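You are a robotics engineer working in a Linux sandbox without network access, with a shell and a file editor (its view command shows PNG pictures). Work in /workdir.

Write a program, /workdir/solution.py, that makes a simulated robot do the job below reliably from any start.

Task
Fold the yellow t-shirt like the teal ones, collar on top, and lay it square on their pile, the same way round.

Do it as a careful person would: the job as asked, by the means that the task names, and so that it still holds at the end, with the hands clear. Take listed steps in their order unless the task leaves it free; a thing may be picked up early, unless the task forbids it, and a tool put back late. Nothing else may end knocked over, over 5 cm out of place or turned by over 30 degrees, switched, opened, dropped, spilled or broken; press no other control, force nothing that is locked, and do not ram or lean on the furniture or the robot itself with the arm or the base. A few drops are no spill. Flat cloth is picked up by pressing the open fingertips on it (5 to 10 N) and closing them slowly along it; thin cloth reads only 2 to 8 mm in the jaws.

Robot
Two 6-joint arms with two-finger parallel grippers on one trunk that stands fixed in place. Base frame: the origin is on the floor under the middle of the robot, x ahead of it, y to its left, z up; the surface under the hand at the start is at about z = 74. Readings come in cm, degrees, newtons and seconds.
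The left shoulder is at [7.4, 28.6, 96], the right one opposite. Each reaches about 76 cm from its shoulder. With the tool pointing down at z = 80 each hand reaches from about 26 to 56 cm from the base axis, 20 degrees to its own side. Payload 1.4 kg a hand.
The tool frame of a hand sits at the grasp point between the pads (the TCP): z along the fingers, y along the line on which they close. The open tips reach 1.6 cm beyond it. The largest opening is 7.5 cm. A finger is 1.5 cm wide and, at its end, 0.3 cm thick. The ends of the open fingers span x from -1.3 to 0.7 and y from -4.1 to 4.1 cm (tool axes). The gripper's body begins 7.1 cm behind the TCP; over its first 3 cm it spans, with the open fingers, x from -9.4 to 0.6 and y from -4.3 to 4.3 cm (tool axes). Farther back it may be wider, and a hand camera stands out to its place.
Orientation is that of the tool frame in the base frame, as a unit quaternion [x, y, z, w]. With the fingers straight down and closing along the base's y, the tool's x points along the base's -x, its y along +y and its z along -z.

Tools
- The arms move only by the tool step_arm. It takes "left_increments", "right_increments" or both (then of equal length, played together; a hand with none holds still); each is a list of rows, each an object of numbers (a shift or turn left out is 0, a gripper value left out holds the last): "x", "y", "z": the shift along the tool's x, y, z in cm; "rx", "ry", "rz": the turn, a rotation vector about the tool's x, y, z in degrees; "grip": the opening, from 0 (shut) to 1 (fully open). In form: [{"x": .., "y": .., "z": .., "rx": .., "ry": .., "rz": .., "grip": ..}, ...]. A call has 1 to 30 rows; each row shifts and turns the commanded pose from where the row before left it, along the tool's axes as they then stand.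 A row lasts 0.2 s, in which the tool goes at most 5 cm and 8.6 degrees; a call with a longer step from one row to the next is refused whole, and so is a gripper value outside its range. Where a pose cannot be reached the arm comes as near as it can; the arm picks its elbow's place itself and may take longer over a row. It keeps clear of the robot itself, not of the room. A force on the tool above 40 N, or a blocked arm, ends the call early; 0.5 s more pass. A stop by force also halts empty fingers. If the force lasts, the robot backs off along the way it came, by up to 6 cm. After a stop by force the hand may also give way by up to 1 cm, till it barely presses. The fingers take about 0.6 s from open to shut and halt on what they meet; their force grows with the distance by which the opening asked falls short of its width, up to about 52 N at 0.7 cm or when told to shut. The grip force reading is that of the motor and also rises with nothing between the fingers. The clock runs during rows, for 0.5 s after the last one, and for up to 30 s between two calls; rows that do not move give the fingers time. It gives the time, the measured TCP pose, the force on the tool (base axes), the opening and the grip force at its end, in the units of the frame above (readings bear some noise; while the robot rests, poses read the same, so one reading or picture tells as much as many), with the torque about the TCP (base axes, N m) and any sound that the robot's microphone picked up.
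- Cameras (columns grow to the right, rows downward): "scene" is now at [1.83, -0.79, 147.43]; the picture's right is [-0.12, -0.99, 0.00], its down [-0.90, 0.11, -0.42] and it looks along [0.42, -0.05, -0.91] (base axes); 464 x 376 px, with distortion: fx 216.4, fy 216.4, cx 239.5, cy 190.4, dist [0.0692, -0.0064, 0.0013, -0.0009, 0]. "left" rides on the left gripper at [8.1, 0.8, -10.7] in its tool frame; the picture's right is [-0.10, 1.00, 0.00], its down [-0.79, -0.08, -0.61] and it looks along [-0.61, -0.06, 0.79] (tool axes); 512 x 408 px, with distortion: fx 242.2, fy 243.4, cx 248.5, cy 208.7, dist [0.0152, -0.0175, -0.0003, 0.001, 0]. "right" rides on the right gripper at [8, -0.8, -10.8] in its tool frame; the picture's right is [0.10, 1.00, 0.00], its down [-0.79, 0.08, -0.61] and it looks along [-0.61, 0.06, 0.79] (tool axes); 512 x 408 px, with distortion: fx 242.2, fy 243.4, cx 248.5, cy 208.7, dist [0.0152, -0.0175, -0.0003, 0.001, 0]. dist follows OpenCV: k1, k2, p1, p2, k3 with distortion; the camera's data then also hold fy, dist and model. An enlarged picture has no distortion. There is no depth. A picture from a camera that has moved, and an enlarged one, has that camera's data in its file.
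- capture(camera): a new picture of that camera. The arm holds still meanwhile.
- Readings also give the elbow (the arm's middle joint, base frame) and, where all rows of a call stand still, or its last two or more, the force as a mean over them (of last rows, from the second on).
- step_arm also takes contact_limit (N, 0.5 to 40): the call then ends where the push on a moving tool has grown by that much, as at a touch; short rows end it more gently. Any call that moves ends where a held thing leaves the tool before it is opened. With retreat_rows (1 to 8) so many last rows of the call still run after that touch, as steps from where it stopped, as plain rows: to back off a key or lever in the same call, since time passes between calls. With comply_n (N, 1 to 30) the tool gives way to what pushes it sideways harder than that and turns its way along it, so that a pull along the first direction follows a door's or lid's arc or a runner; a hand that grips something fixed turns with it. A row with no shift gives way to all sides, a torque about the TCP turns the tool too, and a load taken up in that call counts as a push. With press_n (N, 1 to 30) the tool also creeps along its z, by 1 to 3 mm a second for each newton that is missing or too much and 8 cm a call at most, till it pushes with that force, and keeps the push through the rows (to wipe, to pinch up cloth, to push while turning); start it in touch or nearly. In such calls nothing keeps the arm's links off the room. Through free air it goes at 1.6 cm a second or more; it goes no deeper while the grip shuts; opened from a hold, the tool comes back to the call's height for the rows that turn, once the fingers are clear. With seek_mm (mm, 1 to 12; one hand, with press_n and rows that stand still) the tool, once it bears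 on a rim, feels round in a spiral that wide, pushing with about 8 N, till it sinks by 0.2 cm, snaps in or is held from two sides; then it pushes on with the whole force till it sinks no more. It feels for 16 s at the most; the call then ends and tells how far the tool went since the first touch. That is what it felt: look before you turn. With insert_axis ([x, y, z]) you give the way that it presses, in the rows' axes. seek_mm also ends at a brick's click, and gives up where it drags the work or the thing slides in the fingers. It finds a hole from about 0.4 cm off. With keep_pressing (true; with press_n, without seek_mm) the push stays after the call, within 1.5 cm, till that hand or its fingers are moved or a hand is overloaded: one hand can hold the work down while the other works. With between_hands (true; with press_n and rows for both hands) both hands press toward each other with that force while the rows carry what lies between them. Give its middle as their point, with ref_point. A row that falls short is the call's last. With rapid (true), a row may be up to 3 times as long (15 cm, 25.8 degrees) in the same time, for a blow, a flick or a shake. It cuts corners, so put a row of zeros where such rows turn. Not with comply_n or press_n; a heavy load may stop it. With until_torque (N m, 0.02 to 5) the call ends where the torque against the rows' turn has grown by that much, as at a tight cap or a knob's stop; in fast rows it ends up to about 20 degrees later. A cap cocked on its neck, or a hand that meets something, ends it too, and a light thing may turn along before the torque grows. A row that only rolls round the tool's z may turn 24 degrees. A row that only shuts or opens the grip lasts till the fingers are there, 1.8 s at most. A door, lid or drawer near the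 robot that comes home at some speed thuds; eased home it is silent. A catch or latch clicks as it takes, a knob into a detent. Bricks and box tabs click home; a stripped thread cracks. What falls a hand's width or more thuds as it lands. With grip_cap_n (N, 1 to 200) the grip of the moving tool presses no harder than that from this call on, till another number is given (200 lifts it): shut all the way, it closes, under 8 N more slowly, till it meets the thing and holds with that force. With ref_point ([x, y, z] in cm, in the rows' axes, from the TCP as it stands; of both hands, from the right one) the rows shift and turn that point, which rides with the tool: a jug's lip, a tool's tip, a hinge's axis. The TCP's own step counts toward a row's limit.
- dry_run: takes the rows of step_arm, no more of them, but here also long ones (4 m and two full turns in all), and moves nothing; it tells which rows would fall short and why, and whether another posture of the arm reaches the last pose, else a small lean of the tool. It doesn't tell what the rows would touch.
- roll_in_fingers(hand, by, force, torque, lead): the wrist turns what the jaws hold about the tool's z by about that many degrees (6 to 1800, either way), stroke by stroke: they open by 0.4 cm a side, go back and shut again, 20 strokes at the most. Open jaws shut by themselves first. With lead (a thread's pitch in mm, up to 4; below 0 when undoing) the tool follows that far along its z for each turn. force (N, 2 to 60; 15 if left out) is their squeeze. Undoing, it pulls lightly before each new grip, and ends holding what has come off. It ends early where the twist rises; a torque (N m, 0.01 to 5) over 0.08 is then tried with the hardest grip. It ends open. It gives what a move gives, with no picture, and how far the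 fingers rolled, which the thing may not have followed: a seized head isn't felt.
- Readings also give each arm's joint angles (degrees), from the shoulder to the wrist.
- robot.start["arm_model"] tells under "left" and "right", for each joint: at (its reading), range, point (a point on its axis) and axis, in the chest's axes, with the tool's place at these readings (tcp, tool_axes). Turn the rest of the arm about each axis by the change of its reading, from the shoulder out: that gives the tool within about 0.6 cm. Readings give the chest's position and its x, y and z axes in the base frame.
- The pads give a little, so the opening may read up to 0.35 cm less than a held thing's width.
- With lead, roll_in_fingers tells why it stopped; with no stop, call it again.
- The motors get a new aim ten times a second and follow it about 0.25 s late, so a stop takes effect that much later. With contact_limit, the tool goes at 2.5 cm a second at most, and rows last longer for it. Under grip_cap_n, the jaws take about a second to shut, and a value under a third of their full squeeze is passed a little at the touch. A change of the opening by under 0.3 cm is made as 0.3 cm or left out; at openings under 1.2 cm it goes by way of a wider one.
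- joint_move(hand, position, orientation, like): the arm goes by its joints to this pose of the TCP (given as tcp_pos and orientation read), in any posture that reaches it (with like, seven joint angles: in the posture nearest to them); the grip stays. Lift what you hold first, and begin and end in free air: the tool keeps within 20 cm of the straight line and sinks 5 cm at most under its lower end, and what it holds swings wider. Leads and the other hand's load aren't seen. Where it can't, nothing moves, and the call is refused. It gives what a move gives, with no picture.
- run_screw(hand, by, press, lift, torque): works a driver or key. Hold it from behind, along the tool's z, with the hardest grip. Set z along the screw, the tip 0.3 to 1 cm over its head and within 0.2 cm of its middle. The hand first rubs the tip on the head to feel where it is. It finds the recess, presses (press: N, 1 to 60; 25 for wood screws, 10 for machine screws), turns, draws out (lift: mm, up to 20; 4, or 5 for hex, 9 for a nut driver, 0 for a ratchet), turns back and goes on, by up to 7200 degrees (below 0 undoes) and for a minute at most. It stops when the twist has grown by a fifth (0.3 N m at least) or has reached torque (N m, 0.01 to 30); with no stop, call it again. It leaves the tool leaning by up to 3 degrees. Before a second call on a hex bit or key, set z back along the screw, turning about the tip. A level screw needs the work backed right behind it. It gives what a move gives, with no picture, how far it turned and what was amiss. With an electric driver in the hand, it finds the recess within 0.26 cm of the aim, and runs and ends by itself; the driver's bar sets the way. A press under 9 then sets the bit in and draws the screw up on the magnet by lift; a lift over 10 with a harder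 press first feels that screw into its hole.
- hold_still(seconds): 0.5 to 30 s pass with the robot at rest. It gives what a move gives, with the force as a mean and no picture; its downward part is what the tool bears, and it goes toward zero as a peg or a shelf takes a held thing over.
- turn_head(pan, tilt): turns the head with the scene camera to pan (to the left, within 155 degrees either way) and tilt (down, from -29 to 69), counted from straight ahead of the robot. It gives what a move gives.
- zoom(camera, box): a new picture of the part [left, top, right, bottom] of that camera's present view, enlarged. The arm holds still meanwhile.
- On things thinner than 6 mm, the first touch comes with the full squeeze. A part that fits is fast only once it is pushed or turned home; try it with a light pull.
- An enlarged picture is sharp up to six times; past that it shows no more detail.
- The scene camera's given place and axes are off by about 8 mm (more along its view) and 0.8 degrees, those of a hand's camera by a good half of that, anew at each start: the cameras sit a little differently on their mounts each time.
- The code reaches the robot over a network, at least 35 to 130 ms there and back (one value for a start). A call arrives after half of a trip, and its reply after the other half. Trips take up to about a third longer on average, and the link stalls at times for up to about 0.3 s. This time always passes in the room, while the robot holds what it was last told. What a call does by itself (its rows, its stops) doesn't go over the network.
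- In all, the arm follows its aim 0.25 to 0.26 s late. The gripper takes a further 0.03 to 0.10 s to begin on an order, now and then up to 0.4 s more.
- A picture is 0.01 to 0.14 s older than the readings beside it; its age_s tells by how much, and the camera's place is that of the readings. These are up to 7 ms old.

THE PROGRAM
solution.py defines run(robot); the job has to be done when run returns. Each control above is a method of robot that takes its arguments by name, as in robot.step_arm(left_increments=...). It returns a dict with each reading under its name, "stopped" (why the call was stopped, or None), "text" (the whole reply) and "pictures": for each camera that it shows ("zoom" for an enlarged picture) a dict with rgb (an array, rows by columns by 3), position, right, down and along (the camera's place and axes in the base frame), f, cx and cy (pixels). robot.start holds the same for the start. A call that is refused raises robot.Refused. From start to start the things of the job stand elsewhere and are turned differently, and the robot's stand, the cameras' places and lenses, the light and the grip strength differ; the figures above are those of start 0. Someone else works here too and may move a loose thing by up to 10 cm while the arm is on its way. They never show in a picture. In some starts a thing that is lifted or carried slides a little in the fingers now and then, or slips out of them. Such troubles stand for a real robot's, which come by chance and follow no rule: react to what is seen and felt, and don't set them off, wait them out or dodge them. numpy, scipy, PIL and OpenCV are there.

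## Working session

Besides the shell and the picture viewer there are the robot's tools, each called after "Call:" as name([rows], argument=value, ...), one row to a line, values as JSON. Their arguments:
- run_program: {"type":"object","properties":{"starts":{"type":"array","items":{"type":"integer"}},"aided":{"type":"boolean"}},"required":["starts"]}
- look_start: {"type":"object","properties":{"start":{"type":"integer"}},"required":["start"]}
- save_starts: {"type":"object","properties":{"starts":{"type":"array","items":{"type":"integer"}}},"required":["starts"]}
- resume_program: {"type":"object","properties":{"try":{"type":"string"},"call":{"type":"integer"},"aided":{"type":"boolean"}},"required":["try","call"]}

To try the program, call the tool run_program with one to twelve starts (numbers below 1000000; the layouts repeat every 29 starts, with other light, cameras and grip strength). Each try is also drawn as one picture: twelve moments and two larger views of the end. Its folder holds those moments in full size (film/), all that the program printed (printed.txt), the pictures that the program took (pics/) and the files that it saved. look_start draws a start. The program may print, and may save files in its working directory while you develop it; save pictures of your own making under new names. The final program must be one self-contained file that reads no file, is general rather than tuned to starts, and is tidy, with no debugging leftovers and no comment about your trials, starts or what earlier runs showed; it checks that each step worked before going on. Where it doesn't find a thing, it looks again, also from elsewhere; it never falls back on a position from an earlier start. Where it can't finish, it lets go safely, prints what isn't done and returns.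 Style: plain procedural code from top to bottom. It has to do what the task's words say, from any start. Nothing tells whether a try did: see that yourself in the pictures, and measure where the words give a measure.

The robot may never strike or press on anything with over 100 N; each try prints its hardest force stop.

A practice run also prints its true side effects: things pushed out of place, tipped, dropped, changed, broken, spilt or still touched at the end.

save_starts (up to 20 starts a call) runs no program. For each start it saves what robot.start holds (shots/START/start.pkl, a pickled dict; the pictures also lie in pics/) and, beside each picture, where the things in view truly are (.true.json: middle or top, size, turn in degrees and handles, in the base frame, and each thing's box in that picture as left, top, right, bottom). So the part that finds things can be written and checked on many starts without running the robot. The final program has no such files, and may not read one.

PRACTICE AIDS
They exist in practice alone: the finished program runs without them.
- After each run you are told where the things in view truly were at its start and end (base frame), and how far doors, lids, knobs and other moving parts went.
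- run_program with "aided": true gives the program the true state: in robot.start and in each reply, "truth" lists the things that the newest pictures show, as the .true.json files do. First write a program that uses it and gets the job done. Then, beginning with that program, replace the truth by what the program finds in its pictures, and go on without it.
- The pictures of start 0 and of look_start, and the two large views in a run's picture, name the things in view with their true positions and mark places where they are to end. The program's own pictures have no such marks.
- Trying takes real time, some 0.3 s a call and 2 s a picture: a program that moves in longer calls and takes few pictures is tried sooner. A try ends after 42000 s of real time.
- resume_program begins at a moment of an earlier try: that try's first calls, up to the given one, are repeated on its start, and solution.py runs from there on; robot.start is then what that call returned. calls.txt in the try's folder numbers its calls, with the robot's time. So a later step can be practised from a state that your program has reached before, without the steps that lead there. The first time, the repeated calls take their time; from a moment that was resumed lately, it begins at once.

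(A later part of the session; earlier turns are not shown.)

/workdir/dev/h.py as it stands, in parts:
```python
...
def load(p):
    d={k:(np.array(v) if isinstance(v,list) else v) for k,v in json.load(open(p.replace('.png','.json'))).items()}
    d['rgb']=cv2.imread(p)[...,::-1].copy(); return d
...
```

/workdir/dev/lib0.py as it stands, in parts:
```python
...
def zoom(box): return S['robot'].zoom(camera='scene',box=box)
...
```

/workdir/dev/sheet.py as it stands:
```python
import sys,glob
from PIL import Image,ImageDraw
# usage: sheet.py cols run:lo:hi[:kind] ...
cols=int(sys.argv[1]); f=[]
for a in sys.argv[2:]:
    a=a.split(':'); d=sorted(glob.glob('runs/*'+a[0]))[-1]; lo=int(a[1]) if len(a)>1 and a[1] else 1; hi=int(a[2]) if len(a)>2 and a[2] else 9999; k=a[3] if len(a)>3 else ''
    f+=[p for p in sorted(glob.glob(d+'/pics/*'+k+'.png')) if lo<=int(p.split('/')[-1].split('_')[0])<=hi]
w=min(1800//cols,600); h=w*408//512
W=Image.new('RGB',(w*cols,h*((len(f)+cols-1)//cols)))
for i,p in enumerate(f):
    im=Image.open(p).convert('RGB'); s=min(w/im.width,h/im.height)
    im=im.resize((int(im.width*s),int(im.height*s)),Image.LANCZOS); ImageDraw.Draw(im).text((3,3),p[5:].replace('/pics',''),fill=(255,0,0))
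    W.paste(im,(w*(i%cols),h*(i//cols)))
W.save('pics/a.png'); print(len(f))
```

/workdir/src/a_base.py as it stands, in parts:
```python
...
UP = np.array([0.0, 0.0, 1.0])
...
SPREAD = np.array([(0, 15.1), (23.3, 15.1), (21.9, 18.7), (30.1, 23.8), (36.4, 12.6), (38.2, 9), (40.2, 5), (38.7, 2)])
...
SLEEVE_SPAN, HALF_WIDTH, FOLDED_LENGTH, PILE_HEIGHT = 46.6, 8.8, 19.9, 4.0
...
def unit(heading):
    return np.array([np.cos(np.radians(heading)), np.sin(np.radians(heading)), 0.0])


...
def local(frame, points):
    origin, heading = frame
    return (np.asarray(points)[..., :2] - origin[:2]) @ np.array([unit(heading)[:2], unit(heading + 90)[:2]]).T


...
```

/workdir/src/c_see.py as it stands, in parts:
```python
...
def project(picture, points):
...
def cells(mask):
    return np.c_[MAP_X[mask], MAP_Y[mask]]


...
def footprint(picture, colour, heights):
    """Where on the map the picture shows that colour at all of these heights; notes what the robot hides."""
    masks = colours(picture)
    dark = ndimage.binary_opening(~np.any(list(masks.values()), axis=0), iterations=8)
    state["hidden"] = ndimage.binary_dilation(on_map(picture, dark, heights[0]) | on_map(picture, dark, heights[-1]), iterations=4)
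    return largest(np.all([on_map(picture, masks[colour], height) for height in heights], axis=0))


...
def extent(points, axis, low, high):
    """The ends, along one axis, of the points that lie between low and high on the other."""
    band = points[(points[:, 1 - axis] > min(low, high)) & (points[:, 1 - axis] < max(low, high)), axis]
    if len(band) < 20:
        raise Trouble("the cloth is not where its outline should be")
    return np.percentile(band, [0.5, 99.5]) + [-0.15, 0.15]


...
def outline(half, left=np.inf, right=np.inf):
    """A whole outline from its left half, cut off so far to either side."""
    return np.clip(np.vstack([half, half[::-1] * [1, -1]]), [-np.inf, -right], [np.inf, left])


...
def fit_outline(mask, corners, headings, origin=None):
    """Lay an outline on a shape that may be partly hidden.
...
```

View /workdir/pics/a.png

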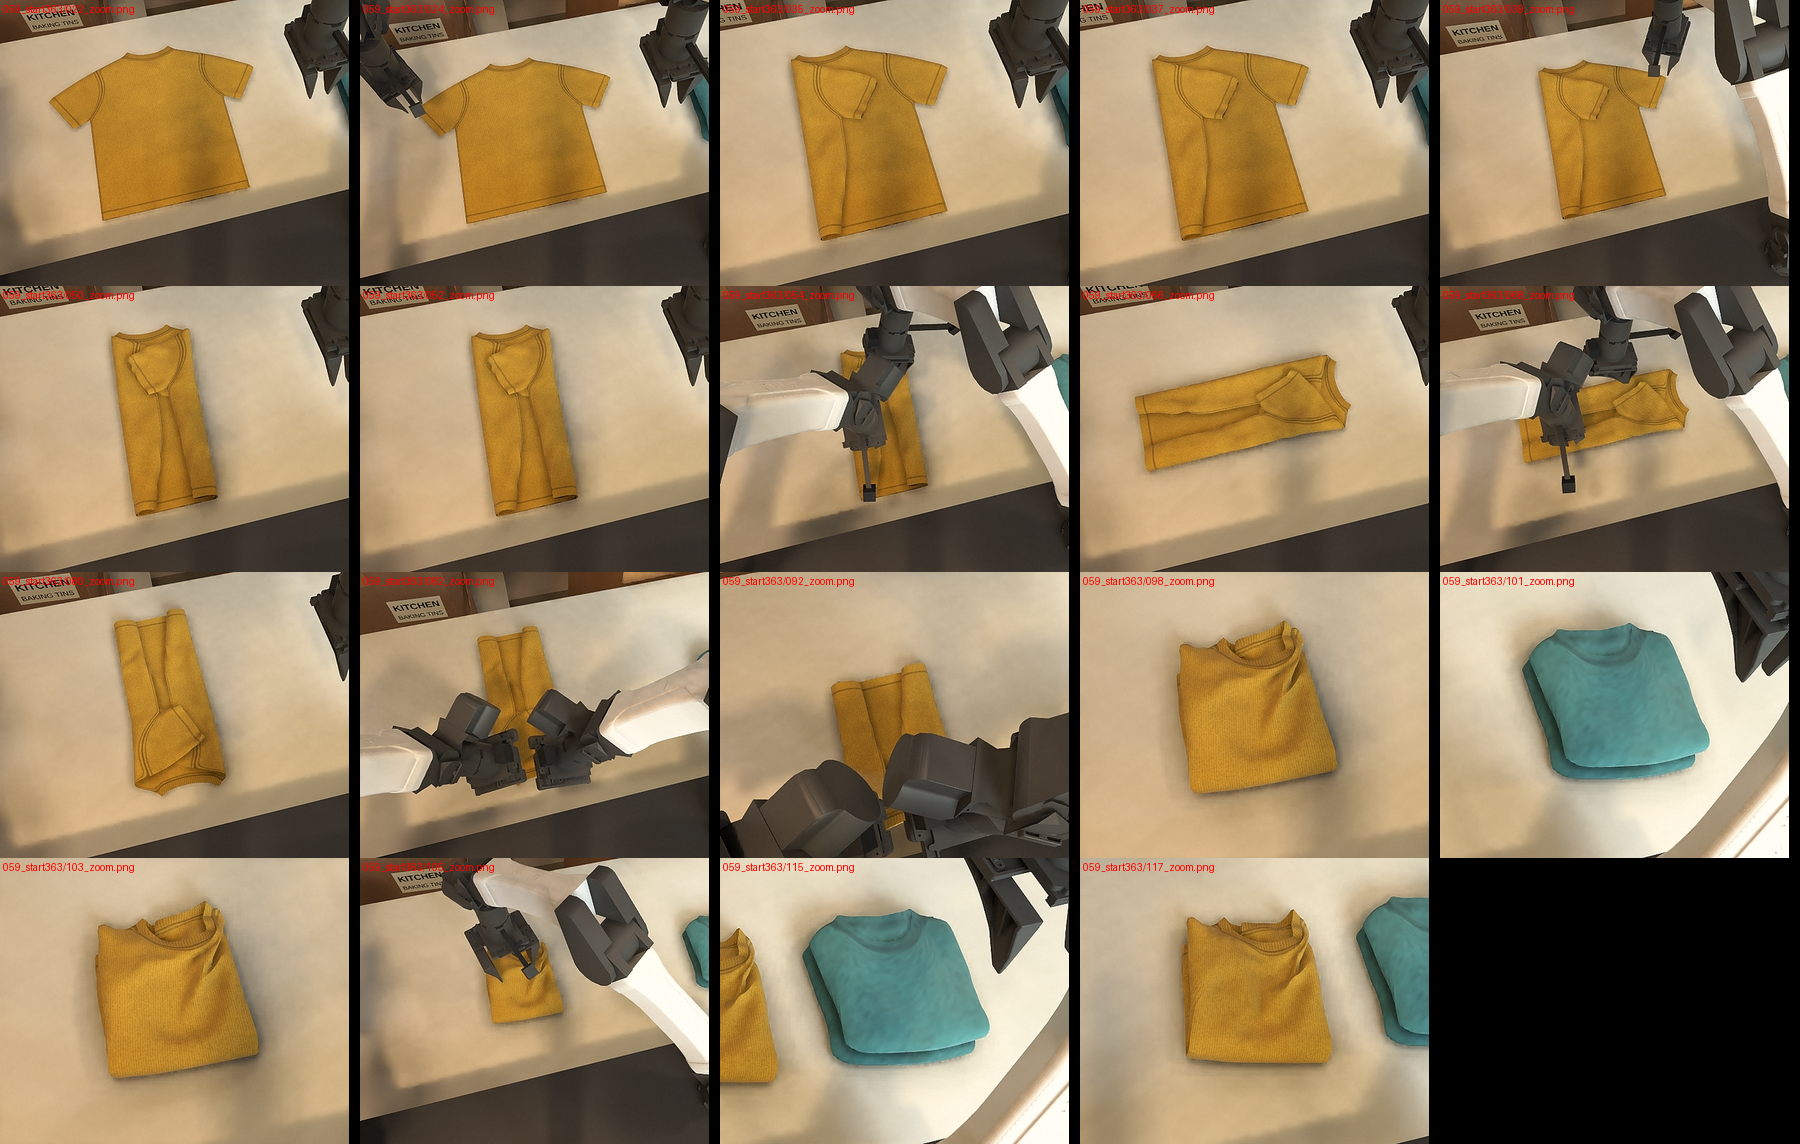

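```bash
cd /workdir; python3 dev/sheet.py 3 059_start363:80:80:zoom 059_start363:83:84 059_start363:98:98:zoom 059_start363:106:106 059_start363:120:120; cat dev/mock.py | head -60; sed -n 62,84p runs/059_start363/calls.txt
```

```text
6
import sys,os,json,pickle,importlib,time
sys.path.insert(0,'/workdir'); os.makedirs('/tmp/mock',exist_ok=True); os.chdir('/tmp/mock')
import numpy as np, cv2
import solution as S
from solution import Rotation,unit,place,local,turn,TIP,HANDS,heading_of
def shot(s):
    st=pickle.load(open(f'/workdir/shots/{s}/start.pkl','rb'))
    tj=json.load(open(f'/workdir/shots/{s}/pics/000_scene.true.json')); tj=tj if isinstance(tj,list) else tj.get('things',tj)
    pile=[(np.array(t['centre']),t['yaw']+90) for t in tj if 'size' in t and t['centre'][2]>76]
    y=[t for t in tj if 'neck' in t][0]; o=np.mean(y['own_corners'][:2],0)
    return st,(o,heading_of(np.array(y['neck'])-o)),pile[0] if pile else shot(s+29)[2]
class Mock:
    class Refused(Exception): pass
    def __init__(m,s):
        m.start,m.frame,m.pile=shot(s); m.stage=0; m.clock=0; m.warn={}
        m.p={h:np.array(m.start[h+'_tcp_pos']) for h in HANDS}; m.R={h:Rotation.from_quat(m.start[h+'_orientation']).as_matrix() for h in HANDS}
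        m.gap={h:7.5 for h in HANDS}; m.held=False; m.scene=m.start['pictures']['scene']; m.poly=S.outline(S.SPREAD); m.z=(.3,.4)
        m.cam={h:{k:m.R[h].T@(np.array(m.start['pictures'][h][k])-(m.p[h] if k=='position' else 0)) for k in('position','right','down','along')} for h in HANDS}
    def tip(m,h): return m.p[h]+m.R[h]@TIP
    def reply(m):
        r=dict(clock=m.clock,stopped=None,text='clock')
        for h in HANDS: r.update({h+'_tcp_pos':list(m.p[h]),h+'_orientation':list(Rotation.from_matrix(m.R[h]).as_quat()),h+'_wrist_force':[0,0,0],h+'_finger_gap':max(m.gap[h],.3),h+'_finger_force':0})
        return r
    def turn_head(m,**k): return m.reply()
    def hold_still(m,**k): return m.reply()
    def dry_run(m,**k): return dict(text='ok')
    def step_arm(m,left_increments=None,right_increments=None,**k):
        rows={h:r for h,r in zip(HANDS,(left_increments,right_increments)) if r}; n={len(r) for r in rows.values()}; assert len(n)==1 and max(n)<=30
        who=[f.f_code.co_name for f in(sys._getframe(2),sys._getframe(3))]
        h0=list(rows)[0]; t0,R0=m.tip(h0),m.R[h0]; m.clock+=.6+.2*max(n)
        for h,rs in rows.items():
            for r in rs:
                d=np.array([r.get(a,0) for a in'xyz']); w=np.array([r.get('r'+a,0) for a in'xyz'])
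                assert np.linalg.norm(d)<5 and np.linalg.norm(w)<8.6,(who,d,w)
                m.p[h]=m.p[h]+m.R[h]@d; m.R[h]=m.R[h]@turn(w); m.gap[h]=r.get('grip',m.gap[h]/7.5)*7.5
                j,sl=S.joints(h,(m.tip(h),m.R[h]))
                if sl<.2 or abs(j[5])>118 or abs(j[3])>88 or j[2]>175: m.warn[(*who,h,'reach')]=(j.round(),round(sl,1))
                c=m.p[h]+m.R[h]@m.cam[h]['position']
                if c[0]<18.6 and c[2]<90 and abs(c[1])<46: m.warn[(*who,h,'plate')]=c.round(1)
        if 'press_n' in k and m.gap[h0]>1:
            Q=m.R[h0]@R0.T; a=heading_of(Q[:,0]); m.frame=(m.tip(h0)+turn([0,0,a])@(m.frame[0]-t0),m.frame[1]+a)
        elif 'press_n' in k: m.held=True; m.grab=local(m.frame,m.tip(h0))
        elif m.held:
            if m.stage==2 and len(m.poly)>4:
                m.frame=(place(m.frame,38,0),m.frame[1]+180); m.poly=np.array([(-5,9),(19,9),(19,-9),(-5,-9)])
            if m.stage==3 and m.gap[h0]<1:
                m.frame=(place((m.tip(h0),m.frame[1]),*-m.grab),m.frame[1]); m.z=(4.5,5.5)
            if m.gap[h0]>1:
                m.held=False; m.stage+=1
                if m.stage==1: m.poly=S.outline(S.SPREAD,9)
                if m.stage==2: m.poly=S.outline(S.SPREAD,9,9)
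                if m.stage==3: m.poly=S.outline(S.FOLDED); m.frame=(place(m.frame,10,0),m.frame[1]); m.z=(.5,1.5)
        return m.reply()
    def draw(m,p,plate=True):
        p=dict(p); im=np.full(p['rgb'].shape,(220,195,165),'u1')
        for fr,poly,zs,col in((m.pile,S.outline(S.FOLDED),(1.5,3),(70,120,120)),(m.frame,m.poly,m.z,(190,130,40)),(([0,0],0),np.array([(5,55),(19.5,55),(19.5,-55),(5,-55)]),(0,)*plate,(50,50,50))):
            poly=np.vstack([np.linspace(a,b,8) for a,b in zip(poly,np.roll(poly,-1,0))])
            for z in zs: cv2.fillPoly(im,[(S.project(p,[place(fr,u,v,z) for u,v in poly])*16).clip(-1e6,1e6).astype('i4')],col,shift=4)
        p['rgb']=im; return p
    def capture(m,camera):
62 73.3 s capture
63 75.3 s step_arm
64 76.9 s step_arm
65 78.5 s step_arm
66 82.4 s step_arm
67 83.4 s step_arm
68 86.8 s step_arm
69 86.9 s capture
70 87.0 s zoom
71 90.3 s step_arm
72 90.4 s zoom
73 90.5 s capture
74 90.6 s capture
75 92.8 s step_arm
76 94.4 s step_arm
77 96.0 s step_arm
78 97.5 s step_arm
79 99.7 s step_arm
80 99.8 s zoom
81 103.2 s step_arm
82 105.8 s step_arm
83 109.0 s step_arm
84 109.1 s capture
```

View /workdir/pics/a.png

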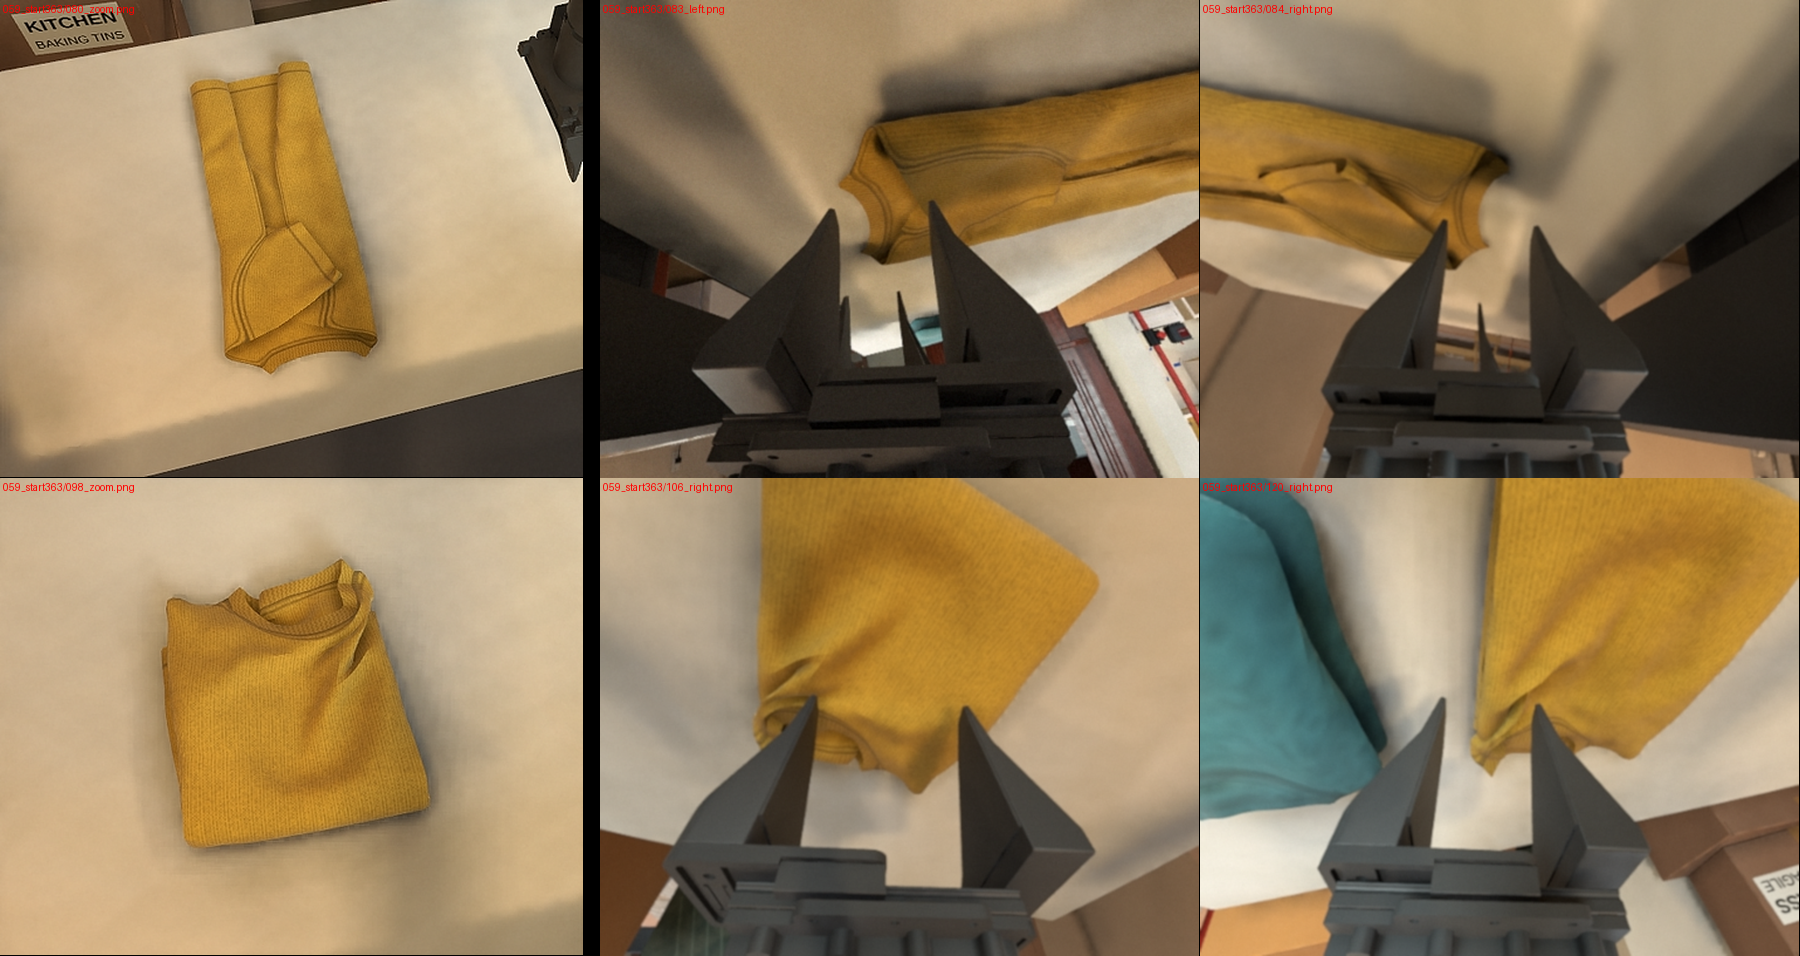

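```bash
cd /workdir; cat > dev/sw.py <<'P'
# widths after each side fold, in the frame of the spread shirt, from the pictures of any run
exec(open('/workdir/dev/h.py').read())
def maps(d):
    for p in sorted(glob.glob(d+'/pics/*zoom.png')):
        n=int(p.split('/')[-1].split('_')[0])
        if os.path.exists(d+'/pics/%03d_scene.png'%(n-1)): yield n,load(p)
for d in sorted(sum([glob.glob('runs/%s*'%a) for a in sys.argv[1:]],[])):
    fr=None; out={}; he=None
    for n,pic in maps(d):
        if he is not None: pic['position']=pic['position']+he*UP
        m=footprint(pic,'yellow',(0.4,))
        if m.sum()*.04<400: continue
        a=m.sum()*.04
        if a>1150:
            f,seen,ex=fit_outline(m,outline(SPREAD),(-20,20))
            if seen<.6: continue
            if he is None: he=(SPREAD_SPAN if 0 else SLEEVE_SPAN/np.ptp(extent(local(f,cells(m)),1,29,31))-1)*(pic['position'][2]-74); continue
            fr=f
        elif fr is not None:
            k='L' if a>830 else 'R'
            if k in out: 
                if k=='R': break
                continue
            P=local(fr,cells(m))
            try: out[k]=np.array([extent(P,1,u-1,u+1) for u in (3,12,20,28,34)])
            except Trouble: pass
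    if len(out)==2: print(d[5:],'L',out['L'][:,1].round(1),'(other hem %.1f)'%out['L'][0,0],'R',out['R'][:,0].round(1),'width',np.ptp(out['R'],axis=1).round(1),'frame',fr[0][:2].round(1),round(fr[1],1),flush=True)
P
python3 dev/sw.py 058 059 055
```

```text
055_start319 L [9.4 9.2 9.2 9.3 9.6] (other hem -15.0) R [-6.7 -7.3 -8.1 -8.6 -9.3] width [16.1 16.5 17.3 17.7 18.3] frame [23.4 -1.1] 1.0
055_start320 L [ 8.1  8.4  8.6  9.3 10. ] (other hem -15.0) R [-8.6 -8.  -7.5 -6.8 -6.7] width [16.7 16.9 17.3 17.8 18.7] frame [24.3  1.3] -0.6
055_start321 L [7.2 7.9 8.6 9.1 9.8] (other hem -15.1) R [-9.5 -9.2 -8.9 -8.4 -8.5] width [16.7 17.1 17.3 17.2 17.7] frame [25.7  1.3] 0.6
055_start322 L [9.8 9.4 9.1 8.8 9. ] (other hem -14.8) R [-7.  -7.9 -8.3 -8.9 -9.6] width [16.7 17.2 17.4 17.7 18.3] frame [23.4  0.7] -0.8
055_start323 L [8.9 8.4 8.  7.4 7.3] (other hem -14.8) R [ -8.   -8.7  -9.1  -9.9 -10.6] width [17.1 17.1 17.3 17.5 18. ] frame [25.  -0.3] 0.3
055_start325 L [8.3 8.5 8.9 9.4 9.8] (other hem -15.0) R [-8.2 -8.1 -8.  -7.9 -8.1] width [16.7 16.7 17.1 17.1 17.7] frame [24.5 -1.6] 0.6
055_start326 L [8.3 8.3 8.3 8.4 8.7] (other hem -15.0) R [-8.4 -8.5 -8.8 -8.9 -9.3] width [16.7 16.9 16.9 16.9 17.3] frame [24.8  1.3] -1.2
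055_start328 L [8.8 8.5 8.2 8.3 8.4] (other hem -15.1) R [-8.9 -8.8 -8.5 -8.2 -8.7] width [17.5 17.5 17.3 17.3 17.9] frame [25.2 -0. ] -0.6
055_start330 L [10.1  9.6  9.4  8.9  8.8] (other hem -15.0) R [-6.8 -7.2 -7.7 -7.8 -8.5] width [16.9 16.9 17.5 17.5 18.1] frame [24.1  1.3] -0.9
055_start331 L [7.9 8.3 8.6 8.8 9.2] (other hem -15.2) R [-9.2 -9.2 -9.1 -9.1 -9.5] width [17.1 17.5 17.5 17.7 18.1] frame [21.4 -2. ] -0.1
055_start342 L [8.4 8.4 8.5 9.  9.3] (other hem -15.0) R [-8.5 -8.4 -8.4 -8.5 -8.6] width [16.9 16.8 16.8 17.1 17.3] frame [24.5  1.3] -3.5
055_start344 L [9.6 9.2 8.5 8.5 8.5] (other hem -14.7) R [-7.5 -7.7 -7.6 -7.6 -8. ] width [17.1 17.1 16.9 17.3 17.9] frame [24.4  0.6] -1.6
058_start345 L [8.6 8.6 8.4 8.8 9.2] (other hem -15.1) R [-8.1 -8.1 -8.3 -8.5 -8.9] width [16.7 16.7 16.7 16.9 17.3] frame [24.5 -0.3] 0.0
058_start346 L [7.4 7.9 8.5 8.8 9.2] (other hem -15.0) R [-9.2 -9.1 -9.  -8.7 -8.9] width [16.7 16.9 17.1 17.1 17.5] frame [22.4 -0. ] 0.7
058_start347 L [8.4 8.3 8.3 8.4 8.7] (other hem -14.9) R [-7.7 -8.2 -8.4 -8.7 -9.2] width [16.1 16.3 16.5 16.9 17.3] frame [26.1 -0.8] -1.0
058_start348 L [9.2 9.1 9.1 9.1 9.4] (other hem -15.1) R [-6.3 -7.2 -7.6 -8.2 -8.9] width [15.7 16.3 16.7 17.3 17.9] frame [24.2 -0.2] 0.3
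058_start349 L [7.8 8.2 8.6 9.2 9.6] (other hem -14.9) R [-8.7 -8.2 -7.8 -7.1 -6.9] width [16.5 16.9 17.5 17.7 18.3] frame [24.7  1.2] -0.5
058_start350 L [8.2 8.6 8.7 9.2 9.7] (other hem -15.1) R [-7.9 -7.9 -7.8 -8.  -8.2] width [16.1 16.3 16.5 16.9 17.3] frame [24.6 -1.9] 0.2
058_start351 L [9.5 9.2 8.6 8.7 9.1] (other hem -15.0) R [-7.6 -8.1 -8.3 -8.8 -9.4] width [17.1 17.3 17.1 17.5 18.1] frame [24.8  1.9] -0.5
058_start352 L [8.5 8.4 8.6 8.5 8.5] (other hem -15.0) R [-8.4 -8.7 -8.7 -9.  -9.2] width [16.9 17.1 17.3 17.5 17.7] frame [24.5  0.8] 0.5
058_start353 L [8.1 8.1 8.1 8.4 8.6] (other hem -15.0) R [-8.9 -9.  -9.1 -9.1 -9.4] width [17.  17.1 17.3 17.3 17.6] frame [24.5  2. ] -5.8
058_start354 L [7.5 8.2 8.6 9.1 9.7] (other hem -15.2) R [-8.4 -8.3 -8.1 -8.2 -8.2] width [16.1 16.5 16.7 17.1 17.3] frame [25.4  0.7] 0.3
058_start355 L [8.7 8.4 8.4 8.5 8.6] (other hem -15.0) R [-8.  -8.2 -8.3 -8.6 -9.1] width [16.7 16.7 16.5 16.7 17.1] frame [23.4  0.3] -1.0
058_start356 L [8.3 8.4 8.6 9.  9.6] (other hem -15.0) R [-8.4 -8.1 -8.1 -8.1 -8.3] width [16.9 16.7 16.7 17.1 17.5] frame [23.2  5.8] -0.1
059_start357 L [8.3 8.3 8.2 8.6 8.9] (other hem -15.0) R [-8.6 -8.5 -8.5 -8.6 -8.8] width [16.9 16.5 16.5 16.7 16.9] frame [24.9  1.5] -1.1
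059_start358 L [8.5 8.5 8.5 8.6 8.8] (other hem -14.9) R [-7.9 -8.  -8.  -8.3 -8.7] width [16.3 16.5 16.3 16.3 16.7] frame [25.3 -0.2] -1.4
059_start359 L [8.3 8.2 8.3 8.6 8.8] (other hem -15.1) R [-7.9 -7.9 -7.6 -7.4 -7.7] width [16.1 16.5 16.7 17.1 17.9] frame [24.2  0.9] -0.7
059_start360 L [8.  8.2 8.4 8.8 9.2] (other hem -14.9) R [-8.3 -8.3 -8.5 -8.7 -9.1] width [16.3 16.5 16.9 17.1 17.7] frame [23.8 -0.7] 0.1
059_start361 L [8.5 8.6 8.7 9.1 9.4] (other hem -14.8) R [-8.2 -8.1 -8.  -8.2 -8.3] width [16.7 16.7 16.7 17.1 17.3] frame [24.7 -0.6] -0.4
059_start362 L [7.1 7.5 7.7 8.  8.3] (other hem -15.3) R [-10.   -9.   -8.   -7.3  -7.2] width [17.2 16.9 16.9 16.9 17.3] frame [24.5 -0.9] 0.6
059_start363 L [7.6 7.6 7.7 7.8 7.9] (other hem -15.7) R [-7.7 -8.1 -8.4 -8.7 -9.3] width [15.3 15.7 15.9 16.1 16.5] frame [26.7 -0.4] -2.2
059_start364 L [7.7 7.8 8.1 8.2 8.5] (other hem -15.2) R [-8.6 -8.5 -8.6 -8.7 -8.8] width [16.3 16.5 16.7 16.7 16.9] frame [24.9  3.5] -0.8
059_start365 L [10.3  9.8  9.2  9.2  9.3] (other hem -15.0) R [-6.8 -7.3 -7.8 -8.  -8.6] width [17.1 17.1 17.5 17.7 18.3] frame [23.1  0.7] -1.8
059_start366 L [8.5 8.4 8.6 9.1 9.5] (other hem -14.8) R [-8.2 -8.2 -8.1 -8.2 -8.4] width [16.9 16.8 16.7 17.1 17.5] frame [24.9  0.8] 0.5
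059_start367 L [8.8 9.  9.1 9.3 9.3] (other hem -14.9) R [-7.3 -7.5 -7.8 -7.8 -8. ] width [16.1 16.5 16.7 16.7 16.7] frame [23.6 -1.4] 0.2
059_start368 L [8.4 8.4 8.5 8.3 8.3] (other hem -14.9) R [-7.7 -7.9 -8.4 -8.8 -9.6] width [16.1 16.3 16.9 16.9 17.5] frame [25.2 -0.6] -0.3
```

```bash
cd /workdir; cat > dev/st2.py <<'P'
# the strip after the side folds and just before the cross fold, collar up
exec(open('/workdir/dev/h.py').read())
ims=[]
for d in sorted(sum([glob.glob('runs/*%s*'%a) for a in sys.argv[1:]],[])):
    got=[]; h=0
    for p in sorted(glob.glob(d+'/pics/*zoom.png')):
        n=int(p.split('/')[-1].split('_')[0])
        if not os.path.exists(d+'/pics/%03d_scene.png'%(n-1)): continue
        pic=load(p); m=footprint(pic,'yellow',(0.4,)); a=m.sum()*.04
        if 540<a<830:
            f,_,_=fit_outline(m,outline(SPREAD,8.6,8.6),h+np.array([-90,-45,0])); h=f[1]; got.append((pic,f))
    row=[]
    for pic,fr in (got[0],got[-1]):
        s=11; U,V=np.meshgrid(43-np.arange(26*s)/s,11-np.arange(22*s)/s,indexing='ij')
        uv=project(pic,fr[0]+U[...,None]*unit(fr[1])+V[...,None]*unit(fr[1]+90)+.4*UP).astype('f4'); im=cv2.remap(pic['rgb'],uv[...,0],uv[...,1],cv2.INTER_LINEAR)
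        im[::3,11*s]=(0,0,255); cv2.putText(im,d[-3:],(2,12),0,.45,(255,0,0)); row.append(im)
    ims.append(np.hstack(row))
n=4
while len(ims)%n: ims.append(ims[0]*0)
cv2.imwrite('pics/a.png',np.vstack([np.hstack(ims[i:i+n]) for i in range(0,len(ims),n)])[...,::-1])
P
python3 dev/st2.py 059_start 058_start34 058_start35[012]
```

```text
(no output)
```

View /workdir/pics/a.png

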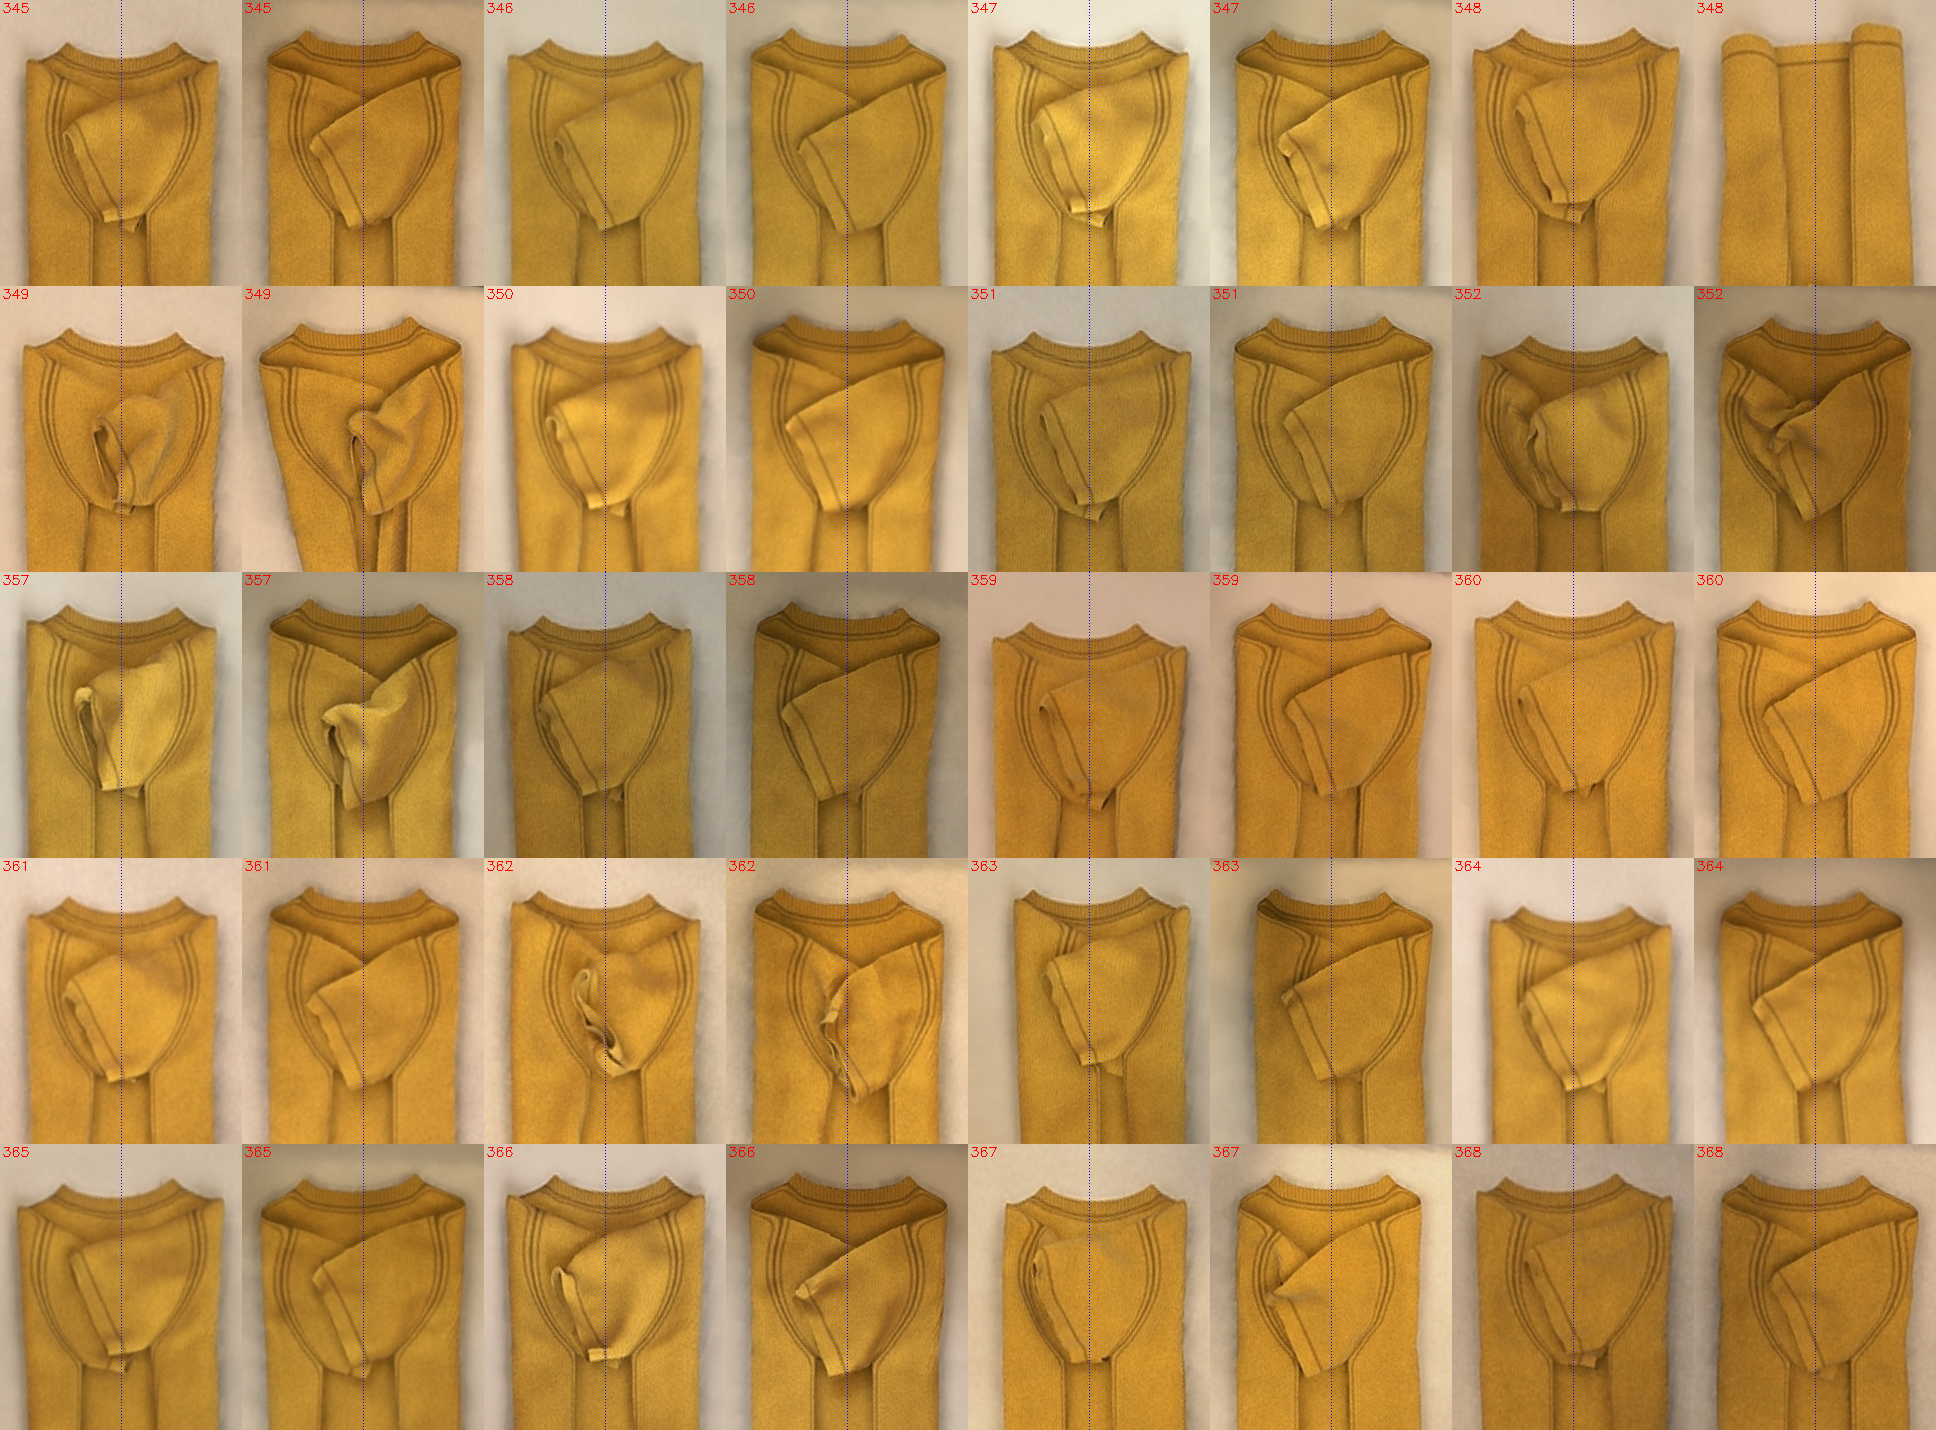

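```bash
cd /workdir; cat > dev/hz.py <<'P'
import glob,sys,re,numpy as np
np.set_printoptions(suppress=True,precision=2,linewidth=160)
R={'l':[],'r':[]}
vec=lambda s: np.array(s.split(),float)
for d in sorted(sum([glob.glob('runs/%s*'%a) for a in sys.argv[1:]],[])):
    try: L=open(d+'/log.txt').read().split('\n')
    except: continue
    hw=float(re.search(r'PILE_HEIGHT = [\d.]+, ([\d.]+)',open(d+'/solution.py').read())[1])
    T=lambda i,s=1: next(eval(l[9:]) for l in L[i::s] if l.startswith('   truth') and 'neck' in l)
    for h,s in (('l',1),('r',-1)):
      try:
        p=[i for i,l in enumerate(L) if ' pinch '+h in l][0]; t0=T(p,-1); t1=T(p)
        w=[i for i,l in enumerate(L) if 'after seen' in l and i>p][0]; t2=T(w)
        if any('TROUBLE' in l for l in L[:w]): continue
        z=vec(re.search(r'\[(.*?)\]',L[p-1])[1])[2]; zp=vec(re.search(r'\[(.*?)\]',L[p])[1])[2]
        zc=vec(re.search(r'\[(.*?)\]',L[p+1])[1])[2]
        loc=vec(re.search(r'\[(.*?)\]',[l for l in L[:p] if 'locate '+h in l][-1])[1])
      except Exception as e: continue
      c=np.array(t0['own_corners']); o=c[:2].mean(0)[:2]; a=np.array(t0['neck'][:2])-o; a/=np.linalg.norm(a); b=s*np.array([-a[1],a[0]])
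      f=lambda q: np.r_[(np.array(q[:2])-o)@a,(np.array(q[:2])-o)@b,q[2]-74]
      k=2 if f(c[2])[1]>0 else 3
      n1,n2=f(t1['neck'])[1],f(t2['neck'])[1]; c1,c2=f(t1['own_corners'][k]),f(t2['own_corners'][k])
      R[h].append([z-74,zp-74,loc[2],loc[3]*s,loc[4],loc[5]*s,c1[2],c1[1]-2*hw+18,c2[1]-n2-2*hw+18,n1,n2,t2['top_z']-74])
names='zpress zpinch locz rx ry rz cuffz cuff1 cuff2 neck1 neck2 top'.split()
for h in R:
    A=np.array(R[h]); print(h,len(A),names); print(A.mean(0)); print(A.std(0)); print(A.min(0)); print(A.max(0))
    C=np.corrcoef(A.T)
    for i in (0,6,7,8,9,10,11): print('%7s'%names[i],C[i])
P
python3 dev/hz.py 04 05
```

```text
l 82 ['zpress', 'zpinch', 'locz', 'rx', 'ry', 'rz', 'cuffz', 'cuff1', 'cuff2', 'neck1', 'neck2', 'top']
[ 0.14  0.11  0.24  0.18 -0.22  0.2   3.62  0.68 -4.48  0.75  0.6   2.48]
[0.12 0.09 0.37 1.29 1.41 2.23 0.9  0.6  1.17 0.23 0.58 0.31]
[-0.12 -0.06 -0.61 -2.16 -3.5  -5.21  1.1  -0.6  -7.37  0.3  -2.1   2.1 ]
[0.35 0.29 1.06 4.78 3.47 4.5  5.3  1.88 0.48 1.2  1.1  3.7 ]
 zpress [ 1.    0.96 -0.11  0.81  0.72 -0.69 -0.29  0.48  0.31  0.55 -0.22  0.07]
  cuffz [-0.29 -0.28  0.27 -0.09 -0.42  0.19  1.   -0.36 -0.53 -0.17  0.34 -0.04]
  cuff1 [ 0.48  0.45 -0.18  0.31  0.59 -0.15 -0.36  1.    0.43  0.41 -0.11  0.04]
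  cuff2 [ 0.31  0.33 -0.24  0.13  0.48 -0.18 -0.53  0.43  1.    0.07 -0.55  0.31]
  neck1 [ 0.55  0.49  0.15  0.42  0.36 -0.47 -0.17  0.41  0.07  1.    0.06 -0.05]
  neck2 [-0.22 -0.27  0.31 -0.03 -0.32  0.17  0.34 -0.11 -0.55  0.06  1.   -0.13]
    top [ 0.07  0.08 -0.25  0.04  0.13  0.05 -0.04  0.04  0.31 -0.05 -0.13  1.  ]
r 80 ['zpress', 'zpinch', 'locz', 'rx', 'ry', 'rz', 'cuffz', 'cuff1', 'cuff2', 'neck1', 'neck2', 'top']
[ 0.16  0.14  0.08 -0.2  -0.04  1.26  1.42  3.67  3.08  0.83  0.48  2.82]
[0.15 0.11 0.35 1.45 1.21 2.28 0.44 1.31 1.43 0.35 0.82 0.45]
[-0.13 -0.1  -0.83 -3.06 -3.1  -3.24  0.7   0.07 -4.56  0.   -2.28  2.3 ]
[0.43 0.37 0.93 2.56 2.95 5.41 4.6  6.57 5.57 2.29 2.19 4.2 ]
 zpress [ 1.    0.97 -0.15  0.89  0.65 -0.27  0.05  0.11  0.04  0.45 -0.01  0.12]
  cuffz [ 0.05  0.07  0.01  0.02 -0.04  0.17  1.   -0.28 -0.49 -0.17 -0.    0.01]
  cuff1 [ 0.11  0.07  0.01  0.14  0.02 -0.3  -0.28  1.    0.9   0.43  0.25 -0.22]
  cuff2 [ 0.04  0.01  0.06  0.05 -0.03 -0.25 -0.49  0.9   1.    0.27  0.07 -0.3 ]
  neck1 [ 0.45  0.39  0.18  0.41  0.2  -0.32 -0.17  0.43  0.27  1.    0.23  0.06]
  neck2 [-0.01  0.01 -0.01  0.04 -0.16 -0.08 -0.    0.25  0.07  0.23  1.   -0.37]
    top [ 0.12  0.14 -0.24  0.05  0.23  0.04  0.01 -0.22 -0.3   0.06 -0.37  1.  ]
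```

```bash
cd /workdir; cat > dev/ends.txt <<'P'
345 26.0 -28.4 33.5 -22.4 33.4 -33.3 35.3 -28.5 26.3 -28.8 -87
346 39.5 -45.2 41.9 -35.7 47.8 -46.6 46.8 -39.0 40.6 -44.7 -52
347 29.1 -45.1 38.6 -43.8 31.9 -53.7 36.7 -50.8 30.4 -46.1 -116
348 30.1 -45.6 38.2 -45.4 33.4 -52.8 38.2 -51.7 31.7 -46.2 -122
349 41.5 -39.0 51.0 -35.4 46.6 -46.9 50.2 -42.0 42.3 -39.5 -100
350 34.6 -45.4 43.1 -42.0 37.9 -53.4 43.7 -48.6 36.0 -46.0 -106
351 32.8 -37.1 41.8 -34.5 37.5 -45.3 41.5 -40.9 33.9 -37.9 -111
352 32.8 -35.6 41.1 -30.5 38.7 -42.6 42.4 -34.7 33.2 -36.5 -95
353 30.3 -43.4 38.3 -38.4 35.4 -50.3 40.0 -45.2 31.3 -44.4 -92
354 44.0 -46.4 49.9 -38.8 53.0 -49.3 52.2 -41.8 44.4 -46.3 -61
355 33.2 -33.6 40.0 -27.5 40.0 -38.0 42.9 -33.4 34.1 -33.6 -83
356 45.4 -33.7 54.6 -31.2 50.9 -40.1 55.0 -35.2 46.3 -34.0 -105
357 36.1 -33.6 44.8 -29.1 42.7 -38.6 44.7 -34.8 36.9 -34.3 -96
358 25.3 -49.0 33.4 -44.5 32.1 -54.6 34.8 -51.4 26.2 -49.6 -89
359 48.1 -38.0 55.2 -33.0 53.3 -45.3 57.8 -39.8 48.8 -38.6 -93
360 30.8 -47.5 38.6 -41.5 37.3 -54.2 40.5 -48.1 32.2 -47.7 -86
361 37.7 -48.7 41.8 -39.7 46.7 -51.2 45.8 -43.6 38.1 -48.0 -60
362 28.2 -55.6 36.3 -48.6 34.4 -62.7 37.4 -57.1 28.5 -54.8 -85
363 36.9 -51.3 43.9 -47.3 41.5 -57.0 45.9 -55.0 38.3 -50.9 -98
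364 44.2 -32.7 53.4 -33.1 44.6 -41.1 51.9 -38.2 44.8 -32.7 -126
365 29.9 -39.7 38.2 -35.8 37.1 -47.9 39.3 -42.1 31.1 -40.5 -96
366 40.1 -35.1 47.9 -29.2 47.3 -40.2 50.0 -34.3 41.1 -35.2 -88
367 37.9 -50.9 43.4 -43.1 45.2 -54.5 46.8 -48.9 39.1 -49.9 -77
368 36.3 -54.4 44.9 -54.7 38.3 -63.0 43.2 -61.1 37.5 -55.7 -120
P
cat > dev/en.py <<'P'
import glob,sys,re,numpy as np
np.set_printoptions(suppress=True,precision=2,linewidth=160)
R=[list(map(float,l.split())) for l in open('dev/ends.txt')]; tag=['u']*len(R)
for d in sorted(sum([glob.glob('runs/%s*'%a) for a in sys.argv[1:]],[])):
    try: L=open(d+'/log.txt').read().split('\n')
    except: continue
    if 'Not done' in open(d+'/printed.txt').read(): continue
    T=[eval(l[9:]) for l in L if l.startswith('   truth')]
    try: y=[t for t in T if 'neck' in t][-1]; p=[t for t in T if 'size' in t and t['centre'][2]>76][-1]
    except: continue
    if y['centre'][2]<78: continue
    R.append([int(d.split('start')[1]),*y['centre'][:2],*y['own_corners'][0][:2],*y['own_corners'][1][:2],*y['neck'][:2],*p['centre'][:2],p['yaw']]); tag.append(d[5:8])
O=[]
for r,t in zip(R,tag):
    a=np.radians(r[11]+90); M=np.array([[np.cos(a),np.sin(a)],[-np.sin(a),np.cos(a)]]); f=lambda q: M@(np.array(q)-r[9:11])
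    m,h0,h1,n=f(r[1:3]),f(r[3:5]),f(r[5:7]),f(r[7:9]); h=(h0+h1)/2
    O.append([r[9],r[10],r[11]+90,*m,n[0],n[1]-m[1],h[0],h[1]-m[1],np.degrees(np.arctan2(*((h0-h1)*[-1,1]))),n[1]-h[1]])
O=np.array(O); tag=np.array(tag); names='x y head mid_u mid_v neck_u neck_v hem_u hem_v hemturn neck-hem'.split(); print(names)
for t in dict.fromkeys(tag): print(t,(tag==t).sum(),O[tag==t].mean(0),'\n     ',O[tag==t].std(0))
X=np.c_[np.ones(len(O)),(O[:,:3]-[35,-43,0])/10]
for i in range(3,11):
    b=np.linalg.lstsq(X,O[:,i],rcond=None)[0]; print('%9s'%names[i],b,'sd %.2f -> %.2f'%(O[:,i].std(),(O[:,i]-X@b).std()))
P
python3 dev/en.py 052 053 056 057
```

```text
['x', 'y', 'head', 'mid_u', 'mid_v', 'neck_u', 'neck_v', 'hem_u', 'hem_v', 'hemturn', 'neck-hem']
u 24 [ 36.38 -42.58  -3.5   -1.01   0.18   8.46  -0.75   6.04  -0.42  -7.16  -0.33] 
      [ 6.11  7.25 18.55  0.42  0.47  0.45  1.11  0.75  0.55  3.59  1.05]
052 11 [ 31.66 -43.53  -5.91  -0.62   0.44   9.03  -0.4    6.4   -1.12  -9.52   0.72] 
      [ 5.98  6.59 16.29  0.57  0.73  0.57  1.05  0.75  0.58  6.75  1.37]
053 12 [ 38.11 -41.4   -2.5   -0.82   0.06   8.75  -0.4    6.22  -1.14  -7.58   0.74] 
      [ 5.14  6.72 12.22  0.36  0.6   0.46  0.51  0.68  0.72  7.74  0.67]
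056 12 [ 36.28 -45.7    0.67  -0.89   0.28   8.69  -0.69   6.21  -0.63  -8.32  -0.06] 
      [ 5.54  6.24 21.95  0.5   0.61  0.47  0.79  0.94  0.51  5.04  1.08]
057 10 [ 32.83 -41.08  -4.5   -0.93   0.24   8.63  -0.61   6.15  -0.77  -7.97   0.16] 
      [ 5.63  7.27 17.26  0.5   0.59  0.49  0.68  0.73  0.38  6.39  0.85]
    mid_u [-0.83 -0.09  0.14  0.15] sd 0.48 -> 0.40
    mid_v [ 0.23 -0.1  -0.09  0.01] sd 0.59 -> 0.59
   neck_u [ 8.71 -0.12  0.11  0.13] sd 0.52 -> 0.46
   neck_v [-0.6   0.2   0.31  0.06] sd 0.92 -> 0.87
    hem_u [ 6.26 -0.12  0.33  0.27] sd 0.78 -> 0.59
    hem_v [-0.75 -0.04  0.2  -0.01] sd 0.63 -> 0.62
  hemturn [-7.97 -1.33  1.79 -0.21] sd 5.76 -> 5.56
 neck-hem [0.15 0.25 0.12 0.07] sd 1.13 -> 1.10
```

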